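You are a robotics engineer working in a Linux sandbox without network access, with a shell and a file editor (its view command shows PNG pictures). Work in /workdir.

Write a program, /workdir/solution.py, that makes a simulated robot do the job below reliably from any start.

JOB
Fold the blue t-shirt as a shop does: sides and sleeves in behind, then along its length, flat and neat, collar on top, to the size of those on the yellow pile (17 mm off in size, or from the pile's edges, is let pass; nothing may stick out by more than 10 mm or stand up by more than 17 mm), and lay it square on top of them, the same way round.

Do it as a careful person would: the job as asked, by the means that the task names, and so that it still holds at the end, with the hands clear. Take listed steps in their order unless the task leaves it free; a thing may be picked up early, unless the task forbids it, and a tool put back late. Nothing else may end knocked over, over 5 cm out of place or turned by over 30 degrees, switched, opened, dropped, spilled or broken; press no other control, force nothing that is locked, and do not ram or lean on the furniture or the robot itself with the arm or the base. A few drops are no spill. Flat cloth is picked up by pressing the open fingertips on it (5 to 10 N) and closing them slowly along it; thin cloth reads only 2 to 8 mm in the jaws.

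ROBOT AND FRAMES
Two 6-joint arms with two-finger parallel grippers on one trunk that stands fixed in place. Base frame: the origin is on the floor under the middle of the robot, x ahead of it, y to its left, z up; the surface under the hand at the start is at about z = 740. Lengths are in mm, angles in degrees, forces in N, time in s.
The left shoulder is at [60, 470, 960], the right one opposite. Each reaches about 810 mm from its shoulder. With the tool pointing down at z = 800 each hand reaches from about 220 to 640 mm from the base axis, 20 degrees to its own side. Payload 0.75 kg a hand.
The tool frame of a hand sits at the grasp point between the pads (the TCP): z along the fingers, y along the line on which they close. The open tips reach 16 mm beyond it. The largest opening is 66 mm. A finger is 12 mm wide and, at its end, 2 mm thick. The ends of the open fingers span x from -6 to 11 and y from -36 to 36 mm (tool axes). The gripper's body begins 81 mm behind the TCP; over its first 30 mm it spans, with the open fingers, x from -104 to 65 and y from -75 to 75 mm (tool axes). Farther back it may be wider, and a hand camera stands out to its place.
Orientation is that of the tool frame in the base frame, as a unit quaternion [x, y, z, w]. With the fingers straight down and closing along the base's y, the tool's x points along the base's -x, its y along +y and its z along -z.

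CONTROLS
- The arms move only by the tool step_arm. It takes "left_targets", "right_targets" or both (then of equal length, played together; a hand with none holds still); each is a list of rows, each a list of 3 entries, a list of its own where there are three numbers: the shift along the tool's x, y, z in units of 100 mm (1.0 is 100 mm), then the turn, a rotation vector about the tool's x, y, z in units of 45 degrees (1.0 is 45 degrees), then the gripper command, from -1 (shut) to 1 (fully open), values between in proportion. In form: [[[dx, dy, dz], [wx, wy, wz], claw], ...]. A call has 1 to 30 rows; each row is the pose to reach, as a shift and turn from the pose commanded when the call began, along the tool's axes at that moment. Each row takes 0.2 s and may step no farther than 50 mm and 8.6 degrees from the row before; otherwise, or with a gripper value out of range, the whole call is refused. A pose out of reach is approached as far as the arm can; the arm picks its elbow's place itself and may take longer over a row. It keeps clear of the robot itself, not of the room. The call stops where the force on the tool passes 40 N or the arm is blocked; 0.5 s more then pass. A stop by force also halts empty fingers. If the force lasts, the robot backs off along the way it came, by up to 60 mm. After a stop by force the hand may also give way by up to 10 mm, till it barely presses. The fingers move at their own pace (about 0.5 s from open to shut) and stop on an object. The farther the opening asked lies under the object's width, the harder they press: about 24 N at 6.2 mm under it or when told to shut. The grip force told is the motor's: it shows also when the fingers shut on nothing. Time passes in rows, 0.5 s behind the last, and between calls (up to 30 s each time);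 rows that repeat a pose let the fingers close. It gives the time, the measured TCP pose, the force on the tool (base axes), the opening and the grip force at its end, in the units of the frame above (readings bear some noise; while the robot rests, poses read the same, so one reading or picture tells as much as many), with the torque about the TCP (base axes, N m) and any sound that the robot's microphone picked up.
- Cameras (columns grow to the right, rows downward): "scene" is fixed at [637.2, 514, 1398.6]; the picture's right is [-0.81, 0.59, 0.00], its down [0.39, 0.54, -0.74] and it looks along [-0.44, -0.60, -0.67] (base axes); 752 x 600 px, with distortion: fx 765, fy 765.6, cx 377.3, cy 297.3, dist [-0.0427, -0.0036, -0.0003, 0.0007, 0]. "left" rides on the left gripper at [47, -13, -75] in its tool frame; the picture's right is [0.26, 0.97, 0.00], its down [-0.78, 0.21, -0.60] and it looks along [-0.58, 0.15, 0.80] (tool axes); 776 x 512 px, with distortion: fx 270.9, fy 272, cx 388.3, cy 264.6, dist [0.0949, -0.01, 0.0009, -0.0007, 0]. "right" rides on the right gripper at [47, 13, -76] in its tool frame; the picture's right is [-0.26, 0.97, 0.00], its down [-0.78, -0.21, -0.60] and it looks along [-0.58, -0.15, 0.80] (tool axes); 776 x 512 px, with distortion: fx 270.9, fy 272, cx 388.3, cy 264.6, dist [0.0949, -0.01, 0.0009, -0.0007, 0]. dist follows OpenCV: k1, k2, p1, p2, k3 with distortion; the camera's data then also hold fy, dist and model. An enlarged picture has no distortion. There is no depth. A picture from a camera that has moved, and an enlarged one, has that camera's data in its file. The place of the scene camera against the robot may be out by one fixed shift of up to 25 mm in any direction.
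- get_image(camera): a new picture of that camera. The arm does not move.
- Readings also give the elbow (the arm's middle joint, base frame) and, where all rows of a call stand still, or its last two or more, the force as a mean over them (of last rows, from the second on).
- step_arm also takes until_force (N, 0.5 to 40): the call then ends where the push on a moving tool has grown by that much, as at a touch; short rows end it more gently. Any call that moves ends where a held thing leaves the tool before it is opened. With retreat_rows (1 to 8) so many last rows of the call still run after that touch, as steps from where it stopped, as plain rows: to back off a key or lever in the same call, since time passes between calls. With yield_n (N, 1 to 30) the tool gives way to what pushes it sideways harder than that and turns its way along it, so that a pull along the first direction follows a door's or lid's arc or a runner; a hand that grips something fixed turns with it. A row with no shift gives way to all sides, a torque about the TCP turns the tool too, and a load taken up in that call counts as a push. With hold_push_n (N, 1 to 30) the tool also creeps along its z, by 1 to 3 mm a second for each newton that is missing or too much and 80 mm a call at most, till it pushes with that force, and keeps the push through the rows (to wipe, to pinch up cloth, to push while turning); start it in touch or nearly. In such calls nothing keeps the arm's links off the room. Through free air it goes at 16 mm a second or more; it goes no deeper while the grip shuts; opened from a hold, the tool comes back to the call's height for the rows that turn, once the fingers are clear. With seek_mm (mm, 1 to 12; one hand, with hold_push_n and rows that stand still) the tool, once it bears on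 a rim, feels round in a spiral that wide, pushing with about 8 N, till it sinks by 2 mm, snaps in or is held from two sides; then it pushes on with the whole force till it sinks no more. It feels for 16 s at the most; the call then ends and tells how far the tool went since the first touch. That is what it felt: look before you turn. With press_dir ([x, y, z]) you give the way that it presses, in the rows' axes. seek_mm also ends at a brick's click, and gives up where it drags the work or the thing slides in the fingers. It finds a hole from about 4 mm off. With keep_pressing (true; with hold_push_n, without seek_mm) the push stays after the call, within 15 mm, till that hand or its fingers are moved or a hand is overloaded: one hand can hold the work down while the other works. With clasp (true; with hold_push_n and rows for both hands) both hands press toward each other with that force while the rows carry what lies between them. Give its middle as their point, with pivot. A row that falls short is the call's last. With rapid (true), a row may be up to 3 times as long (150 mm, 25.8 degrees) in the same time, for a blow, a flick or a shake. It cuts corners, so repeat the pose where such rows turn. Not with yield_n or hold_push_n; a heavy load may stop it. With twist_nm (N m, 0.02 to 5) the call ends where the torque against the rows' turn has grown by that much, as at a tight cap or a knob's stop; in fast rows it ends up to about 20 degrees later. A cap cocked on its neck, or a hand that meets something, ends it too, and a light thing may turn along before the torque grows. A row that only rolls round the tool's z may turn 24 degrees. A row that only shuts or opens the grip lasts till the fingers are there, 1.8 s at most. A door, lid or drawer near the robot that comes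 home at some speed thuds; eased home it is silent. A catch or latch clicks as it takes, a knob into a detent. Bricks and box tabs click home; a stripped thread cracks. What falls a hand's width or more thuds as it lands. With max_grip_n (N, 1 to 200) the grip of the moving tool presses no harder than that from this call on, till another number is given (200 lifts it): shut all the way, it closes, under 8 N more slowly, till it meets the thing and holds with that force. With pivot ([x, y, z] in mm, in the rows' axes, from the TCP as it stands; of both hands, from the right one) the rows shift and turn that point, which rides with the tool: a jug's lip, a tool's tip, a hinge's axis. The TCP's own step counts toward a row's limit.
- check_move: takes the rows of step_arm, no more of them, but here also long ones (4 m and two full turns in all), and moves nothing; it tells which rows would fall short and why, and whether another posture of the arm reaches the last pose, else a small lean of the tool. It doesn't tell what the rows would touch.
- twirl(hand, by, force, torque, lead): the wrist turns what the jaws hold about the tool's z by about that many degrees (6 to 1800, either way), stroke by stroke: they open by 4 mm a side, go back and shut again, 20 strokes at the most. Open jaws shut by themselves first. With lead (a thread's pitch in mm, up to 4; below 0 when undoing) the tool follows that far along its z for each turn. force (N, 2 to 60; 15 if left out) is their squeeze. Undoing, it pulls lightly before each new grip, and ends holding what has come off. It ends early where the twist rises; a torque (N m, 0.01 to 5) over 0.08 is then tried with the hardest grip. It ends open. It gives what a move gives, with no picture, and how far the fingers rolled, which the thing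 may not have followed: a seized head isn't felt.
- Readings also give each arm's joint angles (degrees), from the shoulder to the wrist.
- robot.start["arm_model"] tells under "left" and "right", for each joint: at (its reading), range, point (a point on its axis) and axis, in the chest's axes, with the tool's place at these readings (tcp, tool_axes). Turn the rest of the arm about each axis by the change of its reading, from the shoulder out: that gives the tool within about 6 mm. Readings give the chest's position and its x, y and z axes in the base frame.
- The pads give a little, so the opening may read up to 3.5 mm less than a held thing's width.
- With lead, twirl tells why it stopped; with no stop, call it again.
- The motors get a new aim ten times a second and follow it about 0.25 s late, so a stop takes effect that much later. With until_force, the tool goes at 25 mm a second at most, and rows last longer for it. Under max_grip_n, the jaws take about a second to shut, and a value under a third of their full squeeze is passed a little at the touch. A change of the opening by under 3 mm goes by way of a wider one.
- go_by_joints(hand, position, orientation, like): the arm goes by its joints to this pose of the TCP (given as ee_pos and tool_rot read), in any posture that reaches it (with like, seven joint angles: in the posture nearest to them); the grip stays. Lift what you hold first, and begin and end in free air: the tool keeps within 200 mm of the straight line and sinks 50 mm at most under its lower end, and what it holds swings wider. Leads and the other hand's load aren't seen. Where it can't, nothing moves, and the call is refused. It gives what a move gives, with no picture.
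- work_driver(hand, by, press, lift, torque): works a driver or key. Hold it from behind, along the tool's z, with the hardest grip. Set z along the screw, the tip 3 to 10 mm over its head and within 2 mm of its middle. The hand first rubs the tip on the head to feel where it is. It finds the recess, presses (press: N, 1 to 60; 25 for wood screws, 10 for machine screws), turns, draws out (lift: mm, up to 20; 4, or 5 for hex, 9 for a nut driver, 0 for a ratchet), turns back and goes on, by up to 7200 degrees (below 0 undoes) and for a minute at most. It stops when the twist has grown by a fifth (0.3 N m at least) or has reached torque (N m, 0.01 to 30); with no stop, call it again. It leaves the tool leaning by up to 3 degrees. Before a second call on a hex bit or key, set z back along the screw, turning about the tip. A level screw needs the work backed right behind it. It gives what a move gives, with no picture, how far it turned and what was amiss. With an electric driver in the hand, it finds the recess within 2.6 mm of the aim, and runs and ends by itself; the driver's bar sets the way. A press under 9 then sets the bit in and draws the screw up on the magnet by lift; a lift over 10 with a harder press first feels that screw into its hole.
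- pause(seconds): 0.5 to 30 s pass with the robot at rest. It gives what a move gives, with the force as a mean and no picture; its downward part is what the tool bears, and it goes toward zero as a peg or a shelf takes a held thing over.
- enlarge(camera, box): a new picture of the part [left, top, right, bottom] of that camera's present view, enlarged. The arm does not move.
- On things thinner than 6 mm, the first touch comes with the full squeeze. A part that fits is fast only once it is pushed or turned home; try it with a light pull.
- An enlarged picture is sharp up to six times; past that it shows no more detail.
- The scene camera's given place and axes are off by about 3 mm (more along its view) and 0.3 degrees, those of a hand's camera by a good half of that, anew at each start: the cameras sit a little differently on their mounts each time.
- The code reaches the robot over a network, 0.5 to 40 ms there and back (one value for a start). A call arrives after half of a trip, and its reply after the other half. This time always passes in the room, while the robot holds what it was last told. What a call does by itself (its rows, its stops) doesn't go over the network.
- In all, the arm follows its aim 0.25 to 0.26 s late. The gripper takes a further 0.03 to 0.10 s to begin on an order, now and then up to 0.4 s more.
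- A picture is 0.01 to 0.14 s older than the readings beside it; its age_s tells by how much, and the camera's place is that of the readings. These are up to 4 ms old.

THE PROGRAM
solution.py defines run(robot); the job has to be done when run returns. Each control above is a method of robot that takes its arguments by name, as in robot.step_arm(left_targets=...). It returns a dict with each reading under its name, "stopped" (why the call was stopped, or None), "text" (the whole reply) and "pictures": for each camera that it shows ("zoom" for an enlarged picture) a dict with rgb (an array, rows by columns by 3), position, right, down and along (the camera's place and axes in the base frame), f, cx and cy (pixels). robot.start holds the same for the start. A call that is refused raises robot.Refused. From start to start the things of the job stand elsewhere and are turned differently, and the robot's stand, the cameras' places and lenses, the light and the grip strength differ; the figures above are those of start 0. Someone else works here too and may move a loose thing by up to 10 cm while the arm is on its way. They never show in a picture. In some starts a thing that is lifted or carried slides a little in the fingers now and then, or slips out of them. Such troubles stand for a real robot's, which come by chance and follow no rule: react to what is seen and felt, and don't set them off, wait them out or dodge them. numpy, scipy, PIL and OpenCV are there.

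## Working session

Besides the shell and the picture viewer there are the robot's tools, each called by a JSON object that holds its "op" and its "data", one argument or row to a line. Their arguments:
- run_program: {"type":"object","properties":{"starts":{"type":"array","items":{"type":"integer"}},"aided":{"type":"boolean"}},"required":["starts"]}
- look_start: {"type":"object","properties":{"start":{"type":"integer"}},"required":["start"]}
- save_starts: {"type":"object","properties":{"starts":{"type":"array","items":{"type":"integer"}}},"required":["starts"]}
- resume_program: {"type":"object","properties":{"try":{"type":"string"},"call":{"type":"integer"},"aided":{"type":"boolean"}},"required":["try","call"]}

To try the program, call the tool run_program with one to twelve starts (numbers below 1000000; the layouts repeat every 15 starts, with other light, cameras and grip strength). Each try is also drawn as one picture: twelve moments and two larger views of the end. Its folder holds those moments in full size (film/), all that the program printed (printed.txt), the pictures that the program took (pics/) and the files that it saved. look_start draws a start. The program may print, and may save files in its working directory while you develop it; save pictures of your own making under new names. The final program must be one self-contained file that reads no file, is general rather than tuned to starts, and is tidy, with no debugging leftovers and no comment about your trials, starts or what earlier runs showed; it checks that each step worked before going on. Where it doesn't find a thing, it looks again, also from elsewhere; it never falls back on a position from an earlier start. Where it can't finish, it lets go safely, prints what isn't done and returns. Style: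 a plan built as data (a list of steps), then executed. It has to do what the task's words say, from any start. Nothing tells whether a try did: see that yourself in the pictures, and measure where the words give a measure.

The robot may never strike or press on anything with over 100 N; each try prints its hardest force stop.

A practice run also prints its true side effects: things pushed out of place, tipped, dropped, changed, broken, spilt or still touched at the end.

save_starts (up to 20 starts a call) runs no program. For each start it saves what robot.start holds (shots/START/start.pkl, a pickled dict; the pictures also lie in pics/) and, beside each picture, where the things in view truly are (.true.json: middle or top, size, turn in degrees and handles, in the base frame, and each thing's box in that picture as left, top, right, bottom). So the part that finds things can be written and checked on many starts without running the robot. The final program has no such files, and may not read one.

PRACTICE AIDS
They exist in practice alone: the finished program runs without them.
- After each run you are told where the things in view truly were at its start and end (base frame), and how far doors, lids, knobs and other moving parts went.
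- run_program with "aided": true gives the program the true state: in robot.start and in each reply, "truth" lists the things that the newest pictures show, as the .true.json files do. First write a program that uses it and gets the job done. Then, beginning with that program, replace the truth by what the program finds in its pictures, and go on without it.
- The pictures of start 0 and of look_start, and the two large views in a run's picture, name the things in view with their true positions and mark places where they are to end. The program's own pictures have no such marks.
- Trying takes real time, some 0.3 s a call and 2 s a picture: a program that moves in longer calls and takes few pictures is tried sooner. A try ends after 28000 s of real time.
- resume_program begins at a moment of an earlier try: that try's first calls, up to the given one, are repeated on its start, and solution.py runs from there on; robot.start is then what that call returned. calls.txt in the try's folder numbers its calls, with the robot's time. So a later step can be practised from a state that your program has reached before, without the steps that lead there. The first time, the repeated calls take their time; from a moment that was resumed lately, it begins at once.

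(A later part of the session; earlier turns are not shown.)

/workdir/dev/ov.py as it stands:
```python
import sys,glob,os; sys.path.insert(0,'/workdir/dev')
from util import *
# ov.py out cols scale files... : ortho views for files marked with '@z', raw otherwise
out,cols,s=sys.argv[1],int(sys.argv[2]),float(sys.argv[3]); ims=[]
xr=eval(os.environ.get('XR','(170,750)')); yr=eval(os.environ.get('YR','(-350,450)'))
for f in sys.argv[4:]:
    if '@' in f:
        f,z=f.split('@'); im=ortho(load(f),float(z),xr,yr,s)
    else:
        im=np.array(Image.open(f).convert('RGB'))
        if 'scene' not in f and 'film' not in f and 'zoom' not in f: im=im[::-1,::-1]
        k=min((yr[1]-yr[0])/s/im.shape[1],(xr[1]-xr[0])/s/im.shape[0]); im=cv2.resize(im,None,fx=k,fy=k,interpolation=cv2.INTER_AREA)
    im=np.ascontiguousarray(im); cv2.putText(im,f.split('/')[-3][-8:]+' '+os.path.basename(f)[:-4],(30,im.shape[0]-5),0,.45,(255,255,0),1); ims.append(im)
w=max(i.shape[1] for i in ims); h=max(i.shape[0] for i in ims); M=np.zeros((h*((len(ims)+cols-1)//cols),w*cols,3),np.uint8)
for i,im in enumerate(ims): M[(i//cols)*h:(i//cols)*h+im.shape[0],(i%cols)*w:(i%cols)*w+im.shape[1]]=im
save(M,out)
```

{"op": "resume_program", "data": {
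  "try": "018_start7",
  "call": 44,
  "aided": true
}}

```text
start 7: the program ran to its end; ended at 100 s after 19 calls; force stops 0; side effects: none; picture: runs/028_start7/film.png
truly, at the start (base frame, mm): blue t-shirt middle [423.0, 50.0, 768.0], its own corners (two of the hem, then the upper outer ends) [[493.0, 16.0, 742.0], [396.0, 16.0, 741.0], [459.0, 129.0, 741.0], [460.0, 83.0, 777.0]], the middle of its top edge [447.0, 87.0, 769.0], 22% lying open; folded yellow t-shirt middle [399.0, 338.0, 771.0], turned -90.0 degrees; folded yellow t-shirt middle [409.0, 341.0, 750.0], turned -93.0 degrees; red tape gun middle [539.0, -306.0, 769.0], turned 10.0 degrees
truly, at the end (base frame, mm): blue t-shirt middle [455.0, 10.0, 747.0], its own corners (two of the hem, then the upper outer ends) [[297.0, -141.0, 749.0], [291.0, 153.0, 768.0], [518.0, 197.0, 742.0], [595.0, -155.0, 754.0]], the middle of its top edge [644.0, 21.0, 744.0], 77% lying open; folded yellow t-shirt middle [399.0, 338.0, 771.0], turned -90.0 degrees; brown carton left wall middle [345.0, -455.0, 749.0], turned to 2.0 degrees (shut 90.0, open 0.0); brown carton left bottom flap middle [255.0, -455.0, 749.0], turned to 0.0 degrees (shut 90.0, open 0.0); folded yellow t-shirt middle [409.0, 341.0, 750.0], turned -93.0 degrees; brown carton middle [345.0, -490.0, 742.0], turned -90.0 degrees; brown carton front bottom flap middle [251.0, -490.0, 742.0], turned to 0.0 degrees (shut 90.0, open 0.0); brown carton left top flap middle [435.0, -455.0, 749.0], turned to 0.0 degrees (shut 90.0, open 0.0); brown carton front top flap middle [439.0, -490.0, 742.0], turned to 0.0 degrees (shut 90.0, open 0.0); red tape gun middle [539.0, -306.0, 769.0], turned 10.0 degrees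; brown carton back wall middle [345.0, -660.0, 752.0], turned to 178.0 degrees (shut 90.0, open 0.0); brown carton back bottom flap middle [251.0, -660.0, 752.0], turned to 0.0 degrees (shut 90.0, open 0.0); brown carton back top flap middle [439.0, -660.0, 752.0], turned to 0.0 degrees (shut 90.0, open 0.0); leaflet middle [629.0, -595.0, 873.0], turned -90.0 degrees
truly, parts that move: brown carton left wall turns from 90 (shut) to 0 (open) degrees: 2 at the start, 2 to 2 on the way, 2 at the end; brown carton left bottom flap turns from 90 (shut) to 0 (open) degrees: 0 at the start, 0 to 0 on the way, 0 at the end; brown carton front bottom flap turns from 90 (shut) to 0 (open) degrees: 0 at the start, 0 to 0 on the way, 0 at the end; brown carton left top flap turns from 90 (shut) to 0 (open) degrees: 0 at the start, 0 to 0 on the way, 0 at the end; brown carton front top flap turns from 90 (shut) to 0 (open) degrees: 0 at the start, 0 to 0 on the way, 0 at the end; brown carton back wall turns from 90 (shut) to 0 (open) degrees: 178 at the start, 178 to 178 on the way, 178 at the end; brown carton back bottom flap turns from 90 (shut) to 0 (open) degrees: 0 at the start, 0 to 0 on the way, 0 at the end; brown carton back top flap turns from 90 (shut) to 0 (open) degrees: 0 at the start, 0 to 0 on the way, 0 at the end
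```

```bash
cd /workdir; d=$(ls -d runs/* | tail -1); tail -1 $d/calls.txt; grep -E "miss|widths|^w |reach|look scene" $d/log.txt | cut -c1-220; s=($(ls $d/pics/*scene.png)); l=($(ls $d/pics/*left.png)); r=($(ls $d/pics/*right.png)); XR="(170,720)" YR="(-330,330)" python3 dev/ov.py view/a.png 3 1.3 ${s[@]: -2} ${s[-1]}@745 ${l[-1]}@745 ${r[-1]}@745 ${l[-1]}
```

```text
63 99.8 s get_image
miss {'left': array([-2.8, -6.3, 15.8]), 'right': array([-5.8,  1.8, 10.6])}
miss {'left': array([-2.7, -4.9,  1.8]), 'right': array([2.8, 5.9, 8.6])}
w 134.32838886648622
   look scene call 12 {'own_corners': [[640.0, -132.0, 1178.0], [625.0, 150.0, 1172.0], [632.0, 186.0, 823.0], [640.0, -147.0, 811.0]], 'neck': [632.0, 13.0, 746.0], 'lies_open': 0.15, 'top_z': 1182.0}
   look scene call 20 {'own_corners': [[297.0, -141.0, 749.0], [291.0, 153.0, 768.0], [518.0, 197.0, 742.0], [595.0, -155.0, 754.0]], 'neck': [644.0, 21.0, 744.0], 'lies_open': 0.77, 'top_z': 774.0}
```

View /workdir/view/a.png

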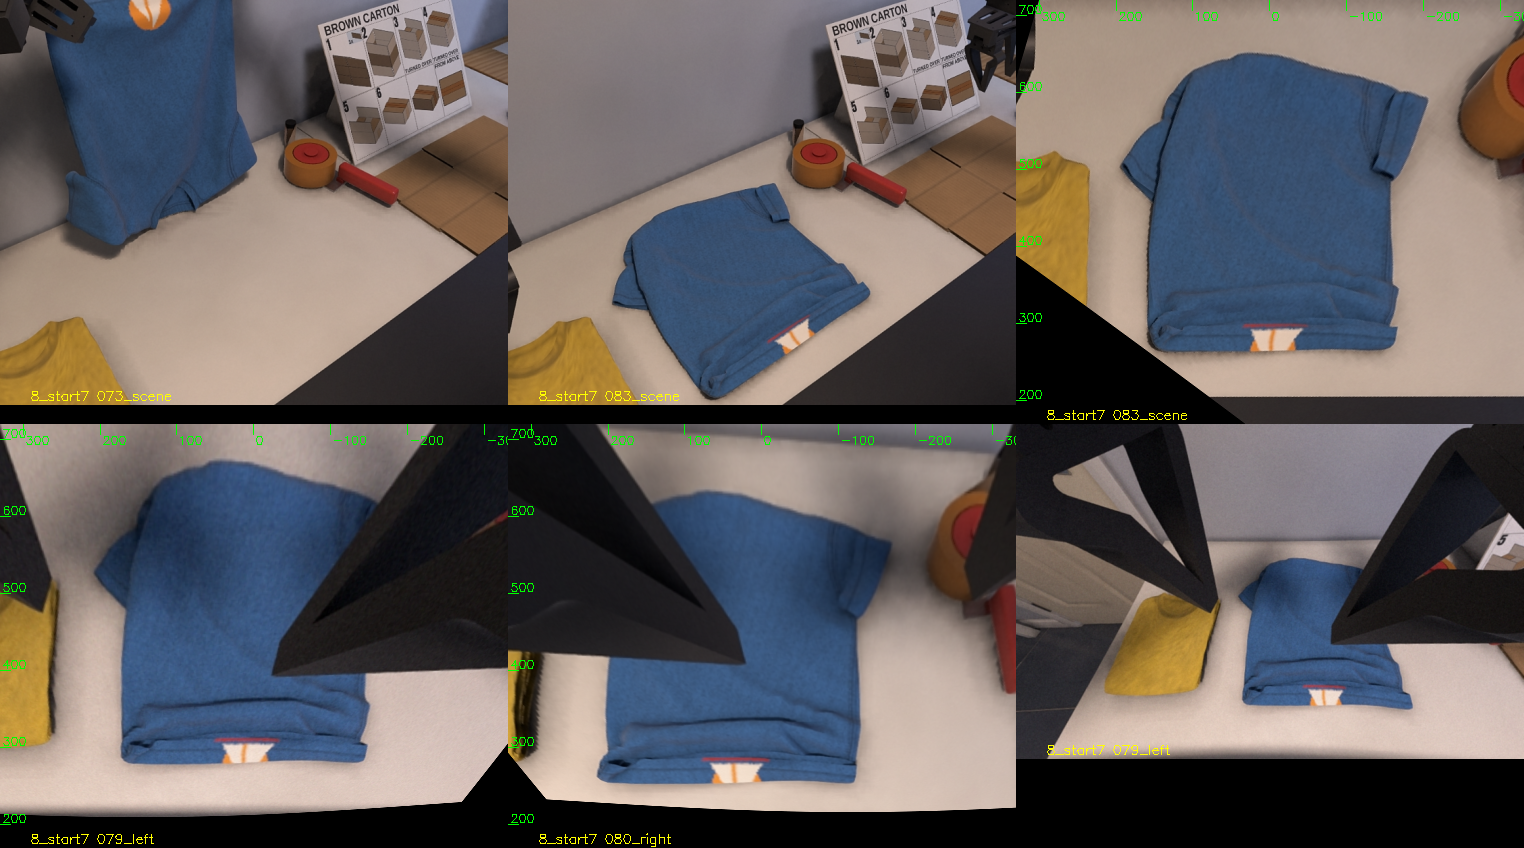

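```bash
cd /workdir; ls; ls dev; ls runs | tail -40; wc -l dev/*.py; cat dev/base.py
```

```text
dev
pics
runs
shots
solution.py
start0
view
base.py
exp10.py
exp11.py
exp12.py
exp13.py
exp14.py
exp15.py
exp16.py
exp17.py
exp18.py
exp19.py
exp2.py
exp3.py
exp4.py
exp5.py
exp6.py
exp7.py
exp8.py
exp9.py
log.txt
manh.py
mock.py
mont.py
ov.py
util.py
002_start11
003_start0
004_start0
004_start1
004_start14
004_start7
005_start1
005_start12
005_start14
006_start0
006_start1
006_start14
006_start6
007_start0
007_start1
007_start14
007_start7
008_start7
009_start7
010_start7
011_start7
012_start7
013_start7
014_start7
015_start7
016_start7
017_start7
018_start7
019_start7
020_start7
021_start7
022_start7
023_start0
024_start7
025_start7
026_start12
026_start8
027_start7
028_start7
  299 dev/base.py
    4 dev/exp10.py
    9 dev/exp11.py
   15 dev/exp12.py
    6 dev/exp13.py
   16 dev/exp14.py
   19 dev/exp15.py
   19 dev/exp16.py
    8 dev/exp17.py
   23 dev/exp18.py
   16 dev/exp19.py
   36 dev/exp2.py
   44 dev/exp3.py
   53 dev/exp4.py
   61 dev/exp5.py
   15 dev/exp6.py
   15 dev/exp7.py
   14 dev/exp8.py
    9 dev/exp9.py
   43 dev/manh.py
   31 dev/mock.py
   17 dev/mont.py
   16 dev/ov.py
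   38 dev/util.py
  826 total
import numpy as np, time, pickle, json, cv2
from scipy.spatial.transform import Rotation as Rot, Slerp

HANDS=('left','right')
SH={'left':np.array([60.,470,960]),'right':np.array([60.,-470,960])}
DOWN = np.array([[-1.,0,0],[0,1,0],[0,0,-1]])
TZ=740.
def other(h): return 'left' if h=='right' else 'right'
def unit(v):
    v=np.array(v,float); return v/np.linalg.norm(v)
def tool(yaw=0, lean=0, toward=None):
    "fingers down, turned by yaw, then leaned so that the tips point towards the bearing"
    t=np.radians(yaw if toward is None else toward)
    return Rot.from_rotvec(np.radians(lean)*np.array([np.sin(t),-np.cos(t),0])).as_matrix()@Rot.from_euler('z',yaw,degrees=True).as_matrix() @ DOWN
def bearing(h,p): return np.degrees(np.arctan2(p[1]-SH[h][1],p[0]-SH[h][0]))
def ik(h,p,R):
    w=np.asarray(p)-199.7*R[:,2]-SH[h]; d=np.linalg.norm(w); a,b=305.9,300.
    b0=np.arctan2(w[1],w[0]); el=np.arctan2(w[2],np.hypot(w[0],w[1]))
    dd=min(d,a+b-0.01)
    up=el+np.arccos(np.clip((a*a+dd*dd-b*b)/(2*a*dd),-1,1)); bend=np.pi-np.arccos(np.clip((a*a+b*b-dd*dd)/(2*a*b),-1,1))
    F=Rot.from_euler('ZY',[b0,-(up-bend)]).as_matrix()
    M=F.T@np.c_[R[:,2],R[:,1],-R[:,0]]
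    e=Rot.from_matrix(M).as_euler('XYX',degrees=True)
    return d,np.array([np.degrees(b0),90-np.degrees(up)-11.3,np.degrees(bend)+11.3,*e])
def ok(h,p,R):
    d,q=ik(h,p,R)
    return d<598 and q[2]<165 and -100<q[1]<68 and 8<q[4]<122 and abs(q[3])<165 and abs(q[5])<168
def reach_tool(h,p,yaw=None,lo=0,hi=100):
    b=bearing(h,p)
    for lean in np.arange(lo,hi,2.):
        R=tool(b if yaw is None else yaw,lean,b)
        if ok(h,p,R): return R
    raise RuntimeError(f'no reach {h} {p}')

LOG=open('log.txt','w')
def log(*a): print(*a,file=LOG,flush=True)
JL=open('jl.txt','w')
def jl(*a): print(json.dumps(a),file=JL,flush=True)
def fk(h,q):
    up=np.radians(90-q[1]-11.3); b0=np.radians(q[0]); fo=up-np.radians(q[2]-11.3)
    d=lambda e:np.array([np.cos(b0)*np.cos(e),np.sin(b0)*np.cos(e),np.sin(e)])
    M=Rot.from_euler('ZY',[b0,-fo]).as_matrix()@Rot.from_euler('XYX',q[3:],degrees=True).as_matrix()
    R=np.c_[-M[:,2],M[:,1],M[:,0]]
    return SH[h]+305.9*d(up)+300*d(fo)+199.7*R[:,2],R
def joints(h,p,R):
    d,q=ik(h,p,R)
    if abs(q[3])>90: q[3:]=[(q[3]+360)%360-180,-q[4],(q[5]+360)%360-180]
    return q
def ok(h,p,R):
    d,_=ik(h,p,R); q=joints(h,p,R)
    return d<598 and q[2]<165 and -100<q[1]<68 and -100<q[4]<122 and abs(q[5])<168
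class Bot:
    def swing(s,goals,speed=250,**kw):
        qs={h:(joints(h,*s.cmd[h]),joints(h,*g[:2])) for h,g in goals.items()}
        n=2
        while True:
            tr={h:[(*fk(h,a+(b-a)*i/n),s.g[h]+((goals[h][2] if len(goals[h])>2 else s.g[h])-s.g[h])*i/n) for i in range(n+1)] for h,(a,b) in qs.items()}
            if all(np.linalg.norm(u[0]-v[0])<speed*.196 and Rot.from_matrix(u[1].T@v[1]).magnitude()<.145 for t in tr.values() for u,v in zip(t,t[1:])): break
            n+=1
        return s.play({h:t[1:] for h,t in tr.items()},**kw)
    def __init__(s, robot, verbose=True):
        s.r=robot; st=robot.start; s.last=st; s.v=verbose; s.truth=None; s.t0=time.time()
        s.cmd={h:(np.array(st[h+'_ee_pos']), Rot.from_quat(st[h+'_tool_rot']).as_matrix()) for h in HANDS}
        s.g={h:(1. if st[h+'_width']>60 else -1. if st[h+'_grip_force']>10 else st[h+'_width']/33-1) for h in HANDS}
        s.note(st)
    def note(s,o):
        for t in o.get('truth',[]) if isinstance(o.get('truth'),list) else (o.get('truth') or {}).get('things',[]):
            if t['name'].startswith('blue'): s.truth=t
    def pos(s,h): return np.array(s.last[h+'_ee_pos'])
    def rot(s,h): return Rot.from_quat(s.last[h+'_tool_rot']).as_matrix()
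    def look(s,cam):
        o=s.r.get_image(camera=cam); s.note(o)
        if s.truth and s.v: log('   look',cam,'call',s.r._n,{k:s.truth[k] for k in ('own_corners','neck','lies_open','top_z')})
        return o['pictures'][cam]
    def play(s,tracks,**kw):
        "tracks: hand -> list of (p,R,g), one per row"
        n=len(next(iter(tracks.values())))
        for i in range(0,n,30):
            args={}
            for h,tr in tracks.items():
                p0,R0=s.cmd[h]
                args[h+'_targets']=[[list(map(float,R0.T@(p-p0)/100)),list(map(float,Rot.from_matrix(R0.T@R).as_rotvec(degrees=True)/45)),float(np.clip(g,-1,1))] for p,R,g in tr[i:i+30]]
            o=s.r.step_arm(**args,**kw); s.last=o
            for h,tr in tracks.items():
                p,R,g=tr[i:i+30][-1]; s.cmd[h]=(np.array(p,float),R); s.g[h]=g
                lost=o['stopped'] or (h+' hand out of reach') in o['text'] or 'hold_push_n' in kw
                if s.v: log('t=%.1f real=%.0f #%d %s cmd %s err %s w %.1f F %s %s'%(o['time'],time.time()-s.t0,s.r._n,h,np.round(p),np.round(s.pos(h)-p,1),o[h+'_width'],o[h+'_ft_force'],kw or ''))
                jl(h,[joints(h,*x[:2]).round(2).tolist() for x in tr[i:i+30]],o[h+'_joint angles'],bool(lost))
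                if lost: s.cmd[h]=(s.pos(h),s.rot(h))
            extra=[l for l in o['text'].split('\n') if not any(k in l for k in ('mean force','_ee_pos','_tool_rot','_ft_','_width','_grip_force','_joint angles','_elbow','chest','time:','joints allow'))]
            if extra and s.v: log('     ',extra, o['stopped'])
            if o['stopped'] or 'out of reach' in o['text']:
                for h in tracks:
                    try:
                        s.last=s.r.go_by_joints(hand=h,position=s.pos(h).tolist(),orientation=s.last[h+'_tool_rot']); s.cmd[h]=(s.pos(h),s.rot(h)); log('resync',h,s.last['time'])
                    except s.r.Refused as e: log('resync refused',e)
                break
        return o
    def path(s,ways,speed=200,turn=40,hold=0,**kw):
        "ways: hand -> list of waypoints (p,R,g); None keeps the value"
        cur={h:(*s.cmd[h],s.g[h]) for h in ways}; tr={h:[] for h in ways}
        for k in range(len(next(iter(ways.values())))):
            nxt={}; n=1
            for h in ways:
                w=tuple(ways[h][k])+(None,)*(3-len(ways[h][k]))
                nxt[h]=tuple(c if x is None else x for c,x in zip(cur[h],w)); 
                nxt[h]=(np.array(nxt[h][0],float),)+nxt[h][1:]
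                ang=Rot.from_matrix(cur[h][1].T@nxt[h][1]).magnitude()*57.3
                n=max(n,int(np.ceil(max(np.linalg.norm(nxt[h][0]-cur[h][0])/(speed*.2),ang/(turn*.2))-1e-6)))
            for h in ways:
                (p0,R0,g0),(p1,R1,g1)=cur[h],nxt[h]; rv=Rot.from_matrix(R0.T@R1).as_rotvec()
                tr[h]+=[(p0+(p1-p0)*i/n,R0@Rot.from_rotvec(rv*i/n).as_matrix(),g0+(g1-g0)*i/n) for i in range(1,n+1)]
            cur=nxt
        for h in tr: tr[h]+=[tr[h][-1]]*hold
        return s.play(tr,**kw)
    def move(s,h,p=None,R=None,g=None,**kw): return s.path({h:[(p,R,g)]},**kw)

def close(b,hs,n=5):
    hs=[hs] if isinstance(hs,str) else hs
    b.play({h:[(b.cmd[h][0]+[0,0,-1.2*(i%2)],b.cmd[h][1],b.g[h]+(-1-b.g[h])*min(1,i/n)) for i in range(1,n+2)] for h in hs})
def snap(b,y0,x0=400):
    for k,sg in (('right',-1),('left',1)):
        p=np.array([x0,y0+sg*60,1040.]); b.swing({k:(p,reach_tool(k,p,0),1)}); b.look(k)
        b.swing({k:([350,sg*330,1050],tool(0))})

def wrap(a,p=360): return (a+p/2)%p-p/2
def C_(b): return np.array(b.truth['own_corners'])
def ang(d): return np.degrees(np.arctan2(d[1],d[0]))
def vec(a): return np.array([np.cos(np.radians(a)),np.sin(np.radians(a))])
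def P3(p,z): return np.array([p[0],p[1],z],float)
def pinch_tool(h,p,closing):
    "closing: bearing of the line on which the jaws close"
    be=bearing(h,p); y0=be+wrap(closing-90-be,180); best=None
    for dy in range(-90,91,5):
        for lean in range(0,52,3):
            R=tool(y0+dy,lean)
            if ok(h,p,R):
                c=abs(dy)+lean*.7
                if best is None or c<best[0]: best=(c,R,y0+dy,lean)
                break
    log('pinch tool',h,np.round(p),best[2:])
    return best[1]
def pinch(b,G,g0=.3,z=748):
    G={h:(P3(p,z+8),pinch_tool(h,P3(p,z+8),c)) for h,(p,c) in G.items()}
    b.swing({h:(p-70*R[:,2],R,g0) for h,(p,R) in G.items()})
    b.path({h:[(p+[0,0,25],),(p-[0,0,8],)] for h,(p,R) in G.items()},speed=120)
    close(b,list(G),6)
    return G
def park(b):
    b.swing({'left':([300,380,1050],tool(0),1),'right':([300,-380,1050],tool(0),1)})

def settle(b,T,n=2,tol=2.5,zw=1):
    "T: hand -> wanted measured position"
    for i in range(n):
        e={h:(np.array(p)-b.pos(h))*[1,1,zw] for h,p in T.items()}
        if max(np.linalg.norm(x) for x in e.values())<tol: break
        b.path({h:[(b.cmd[h][0]+e[h],)] for h in T})
def nip(b,G,w=32,press=6,z=756):
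    "G: hand -> (xy, R)"
    G={h:(P3(p,z),R) for h,(p,R) in G.items()}
    b.swing({h:(p+[0,0,70],R,w/33-1) for h,(p,R) in G.items()})
    b.path({h:[(p+[0,0,28],)] for h,(p,R) in G.items()},speed=120)
    settle(b,{h:p+[0,0,24] for h,(p,R) in G.items()},1)
    b.path({h:[(b.cmd[h][0]-[0,0,24+press],)] for h in G},speed=80)
    for h in G: b.look(h)
    close(b,list(G),5)
    for h in G: b.look(h)
def let_go(b,hs,w=26,back=None):
    b.play({h:[(b.cmd[h][0]+[0,0,1.5*i],b.cmd[h][1],w/33-1) for i in (1,2)] for h in hs})
    b.path({h:[(b.cmd[h][0]+(np.array([0,0,25]) if back is None else back[h]),),(b.cmd[h][0]+[0,0,90]+(0 if back is None else back[h]),)] for h in hs},speed=150)
def flap(b,h,p,q,closing,prof=((.15,.17),(.5,.42),(.8,.3),(1,0)),w=32,zend=766,turn=0):
    p=np.array(p,float); q=np.array(q,float)
    R=pinch_tool(h,P3(p,750),closing); nip(b,{h:(p,R)},w,press=3)
    R1=Rot.from_euler('z',turn,degrees=True).as_matrix()@R
    be=bearing(h,q); hh=max(H for t,H in prof)*np.linalg.norm(q-p)
    for lean in range(0,50,2):
        R2=Rot.from_rotvec(np.radians(lean)*np.array([np.sin(np.radians(be)),-np.cos(np.radians(be)),0])).as_matrix()@R1
        if ok(h,P3(q,zend-6),R2) and ok(h,P3(q,zend+hh*.8),R2): break
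    d=np.linalg.norm(q-p)/2; sl=Slerp([0,1],Rot.from_matrix([R,R2]))
    b.path({h:[(P3(p+(q-p)*t,zend+H*2*d),sl(min(t,1)).as_matrix()) for t,H in prof]},speed=130)
    settle(b,{h:P3(q,zend)},1)
    b.look('scene')
    let_go(b,[h],24)
def park1(b,h): b.swing({h:([300,380 if h=='left' else -380,1050],tool(0),1)})
def smooth_path(b,ways,T,hold=0,**kw):
    "ways: hand -> list of (p,R); played in T seconds with soft start and end"
    tr={}; hs=list(ways); n=int(round(T/.2))
    W={h:[b.cmd[h]]+list(ways[h]) for h in hs}
    s=np.r_[0,np.cumsum([max(max(np.linalg.norm(W[h][i+1][0]-W[h][i][0]),Rot.from_matrix(W[h][i+1][1].T@W[h][i][1]).magnitude()*334)+1e-3 for h in hs) for i in range(len(W[hs[0]])-1)])]
    n=max(n,int(s[-1]/49+3.5))
    v=np.minimum(1,np.minimum(np.arange(1,n+1),np.arange(n,0,-1))/3.5); u=np.cumsum(v)/v.sum()*s[-1]; u[-1]=s[-1]
    for h in hs:
        P=np.array([w[0] for w in W[h]]); sl=Slerp(s,Rot.from_matrix([w[1] for w in W[h]]))
        tr[h]=[(np.array([np.interp(x,s,P[:,k]) for k in range(3)]),sl(min(x,s[-1])).as_matrix(),b.g[h]) for x in u]
        tr[h]+=[tr[h][-1]]*hold
    return b.play(tr,**kw)
def hang_tool(h,p,sg,lo=0):
    for lean in range(lo,90,2):
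        R=tool(-sg*90,lean,0)
        if ok(h,p,R): return R
    return reach_tool(h,p,-sg*90)
from scipy import ndimage as ndi
def project(c,P):
    Q=(np.asarray(P,float)-c['position'])@np.array([c['right'],c['down'],c['along']]).T
    z=np.maximum(Q[...,2],1e-3); x=Q[...,0]/z; y=Q[...,1]/z
    k1,k2,p1,p2,k3=c.get('dist',[0]*5)
    r2=x*x+y*y; k=1+k1*r2+k2*r2**2+k3*r2**3
    u=(x*k+2*p1*x*y+p2*(r2+2*x*x))*c['f']+c['cx']; v=(y*k+p1*(r2+2*y*y)+2*p2*x*y)*c.get('fy',c['f'])+c['cy']
    bad=(Q[...,2]<1)|(r2>3.5)
    return np.stack([np.where(bad,-9999,u),np.where(bad,-9999,v)],-1)
def blue(rgb):
    f=cv2.GaussianBlur(rgb.astype(np.float32),(0,0),1)
    k=np.log((f[...,2]+6)/(f[...,0]+6))
    lab,n=ndi.label(k>.25); good=np.bincount(lab[k>.55],minlength=n+1)>30; good[0]=False
    return good[lab]
def sample(c,m,P):
    uv=project(c,P); return ndi.map_coordinates(m.astype(np.float32),[uv[...,1],uv[...,0]],order=1,cval=0)
def edge(c,p,n,z=744,span=30):
    "how far the cloth's edge lies from p along n"
    s=np.arange(-span,span+.1,.5); v=sample(c,blue(c['rgb']),np.c_[p[0]+s*n[0],p[1]+s*n[1],0*s+z])>.5
    i=np.flatnonzero(v[:-1]&~v[1:])
    return s[i[np.abs(s[i]).argmin()]] if len(i) else None
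def corner(c,p,n,z=745,span=38):
    g=np.stack(np.meshgrid(*[np.arange(-span,span+.1,1.)]*2),-1).reshape(-1,2); g=g[np.hypot(*g.T)<span]
    g=g[sample(c,blue(c['rgb']),np.c_[g+p,np.full(len(g),z)])>.5]
    if not len(g): return np.zeros(2)
    s=g@n; top=g[s>s.max()-7].mean(0)
    return top+(s.max()-top@n)*n
def nip2(b,G,w=32,inside=8,press=3,rows=5,z=757,pics=False,tip_=False):
    "G: hand -> (edge point, outward normal bearing, R)"
    T={h:P3(p,z) for h,(p,a,R) in G.items()}
    b.swing({h:(T[h]+[0,0,70],R,1) for h,(p,a,R) in G.items()})
    b.path({h:[(T[h]+[0,0,26],)] for h in G},speed=120)
    for h,(p,a,R) in G.items():
        c=b.look(h); e=corner(c,np.array(p),vec(a)) if tip_ else (edge(c,p,vec(a)) or 0)*vec(a); log('edge',h,np.round(e))
        T[h][:2]+=e-(inside[h] if isinstance(inside,dict) else inside)*vec(a)
    def tip(h): return b.pos(h)+(b.rot(h)-G[h][2])[:,2]*16
    b.path({h:[(b.cmd[h][0]+T[h]+[0,0,min(18,b.pos(h)[2]-z)]-tip(h),None,(w[h] if isinstance(w,dict) else w)/33-1)] for h in G})
    log('miss',{h:np.round(tip(h)-T[h],1) for h in G})
    b.path({h:[(b.cmd[h][0]+T[h]-[0,0,press]-tip(h),)] for h in G},speed=80)
    log('miss',{h:np.round(tip(h)-T[h],1) for h in G})
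    if pics:
        for h in G: b.look(h)
    close(b,list(G),rows)
    if pics:
        for h in G: b.look(h)
def lean_for(h,pts,R1):
    be=np.radians(bearing(h,pts[0]))
    for lean in range(0,70,2):
        R2=Rot.from_rotvec(np.radians(lean)*np.array([np.sin(be),-np.cos(be),0])).as_matrix()@R1
        if all(ok(h,p,R2) for p in pts): break
    return R2
def flap2(b,G,prof=((.15,.17),(.5,.42),(.8,.3),(1,0)),zend=768,tip_=True,T=2.5,w=32,inside=9):
    "G: hand -> (edge point, outward bearing, place for the fingertips, turn)"
    nip2(b,{h:(p,a,pinch_tool(h,P3(p,750),a)) for h,(p,a,q,t) in G.items()},w=w,inside=inside,press=1,tip_=tip_)
    W={}
    for h,(p,a,q,turn) in G.items():
        p=b.pos(h)[:2]; q=np.array(q,float); D=np.linalg.norm(q-p); R=b.cmd[h][1]; W[h]=[]
        for t,H in prof:
            x=P3(p+(q-p)*t,zend+H*D)
            W[h].append((x,lean_for(h,[x,x-[0,0,6]],Rot.from_euler('z',turn*min(t,1),degrees=True).as_matrix()@R)))
    smooth_path(b,W,T); log('widths',[b.last[h+'_width'] for h in G])
    settle(b,{h:P3(g[2],zend) for h,g in G.items()},1)
    let_go(b,list(G),24)
def touch(b,hs,force=5.,step=4):
    hs=list(hs)
    for i in range(10):
        hs=[h for h in hs if b.last[h+'_ft_force'][2]<force or b.pos(h)[2]>775]
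        if not hs: break
        b.path({h:[(b.cmd[h][0]-[0,0,step],)] for h in hs})
def nip3(b,G,w=32,rows=5,pics=False,z=757):
    "G: hand -> (xy, R)"
    T={h:P3(p,z) for h,(p,R) in G.items()}
    b.swing({h:(T[h]+[0,0,80],R,(w[h] if isinstance(w,dict) else w)/33-1) for h,(p,R) in G.items()})
    b.path({h:[(T[h]+[0,0,35],)] for h in G},speed=120)
    def tip(h): return b.pos(h)+(b.rot(h)-G[h][1])[:,2]*16
    e={h:T[h]+[0,0,35]-tip(h) for h in G}
    b.path({h:[(b.cmd[h][0]+e[h]+[0,0,20],),(b.cmd[h][0]+e[h]-[0,0,32],)] for h in G},speed=120)
    touch(b,G)
    log('miss',{h:np.round(tip(h)-T[h],1) for h in G})
    if pics:
        for h in G: b.look(h)
    close(b,list(G),rows)
    if pics:
        for h in G: b.look(h)
    log('widths',[b.last[h+'_width'] for h in G])
    return min(b.last[h+'_width'] for h in G)>1
def rz(a): return Rot.from_euler('z',a,degrees=True).as_matrix()
def ok(h,p,R,lim=575):
    d,_=ik(h,p,R); q=joints(h,p,R)
    return d<lim and q[2]<165 and -100<q[1]<66 and -100<q[4]<122 and abs(q[5])<168
def far_tool(h,p,R0):
    "R0 if it reaches, else turned towards the straight-arm pose as little as needed"
    be=bearing(h,p); d=np.array(p)-SH[h]; el=np.degrees(np.arctan2(d[2],np.hypot(d[0],d[1])))
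    sl=Slerp([0,1],Rot.from_matrix([R0,tool(be,min(90+el,70+max(0,p[2]-820)/5))]))
    for t in np.linspace(0,1,41):
        R=sl(t).as_matrix()
        if ok(h,p,R,575+25*t): break
    return R
```

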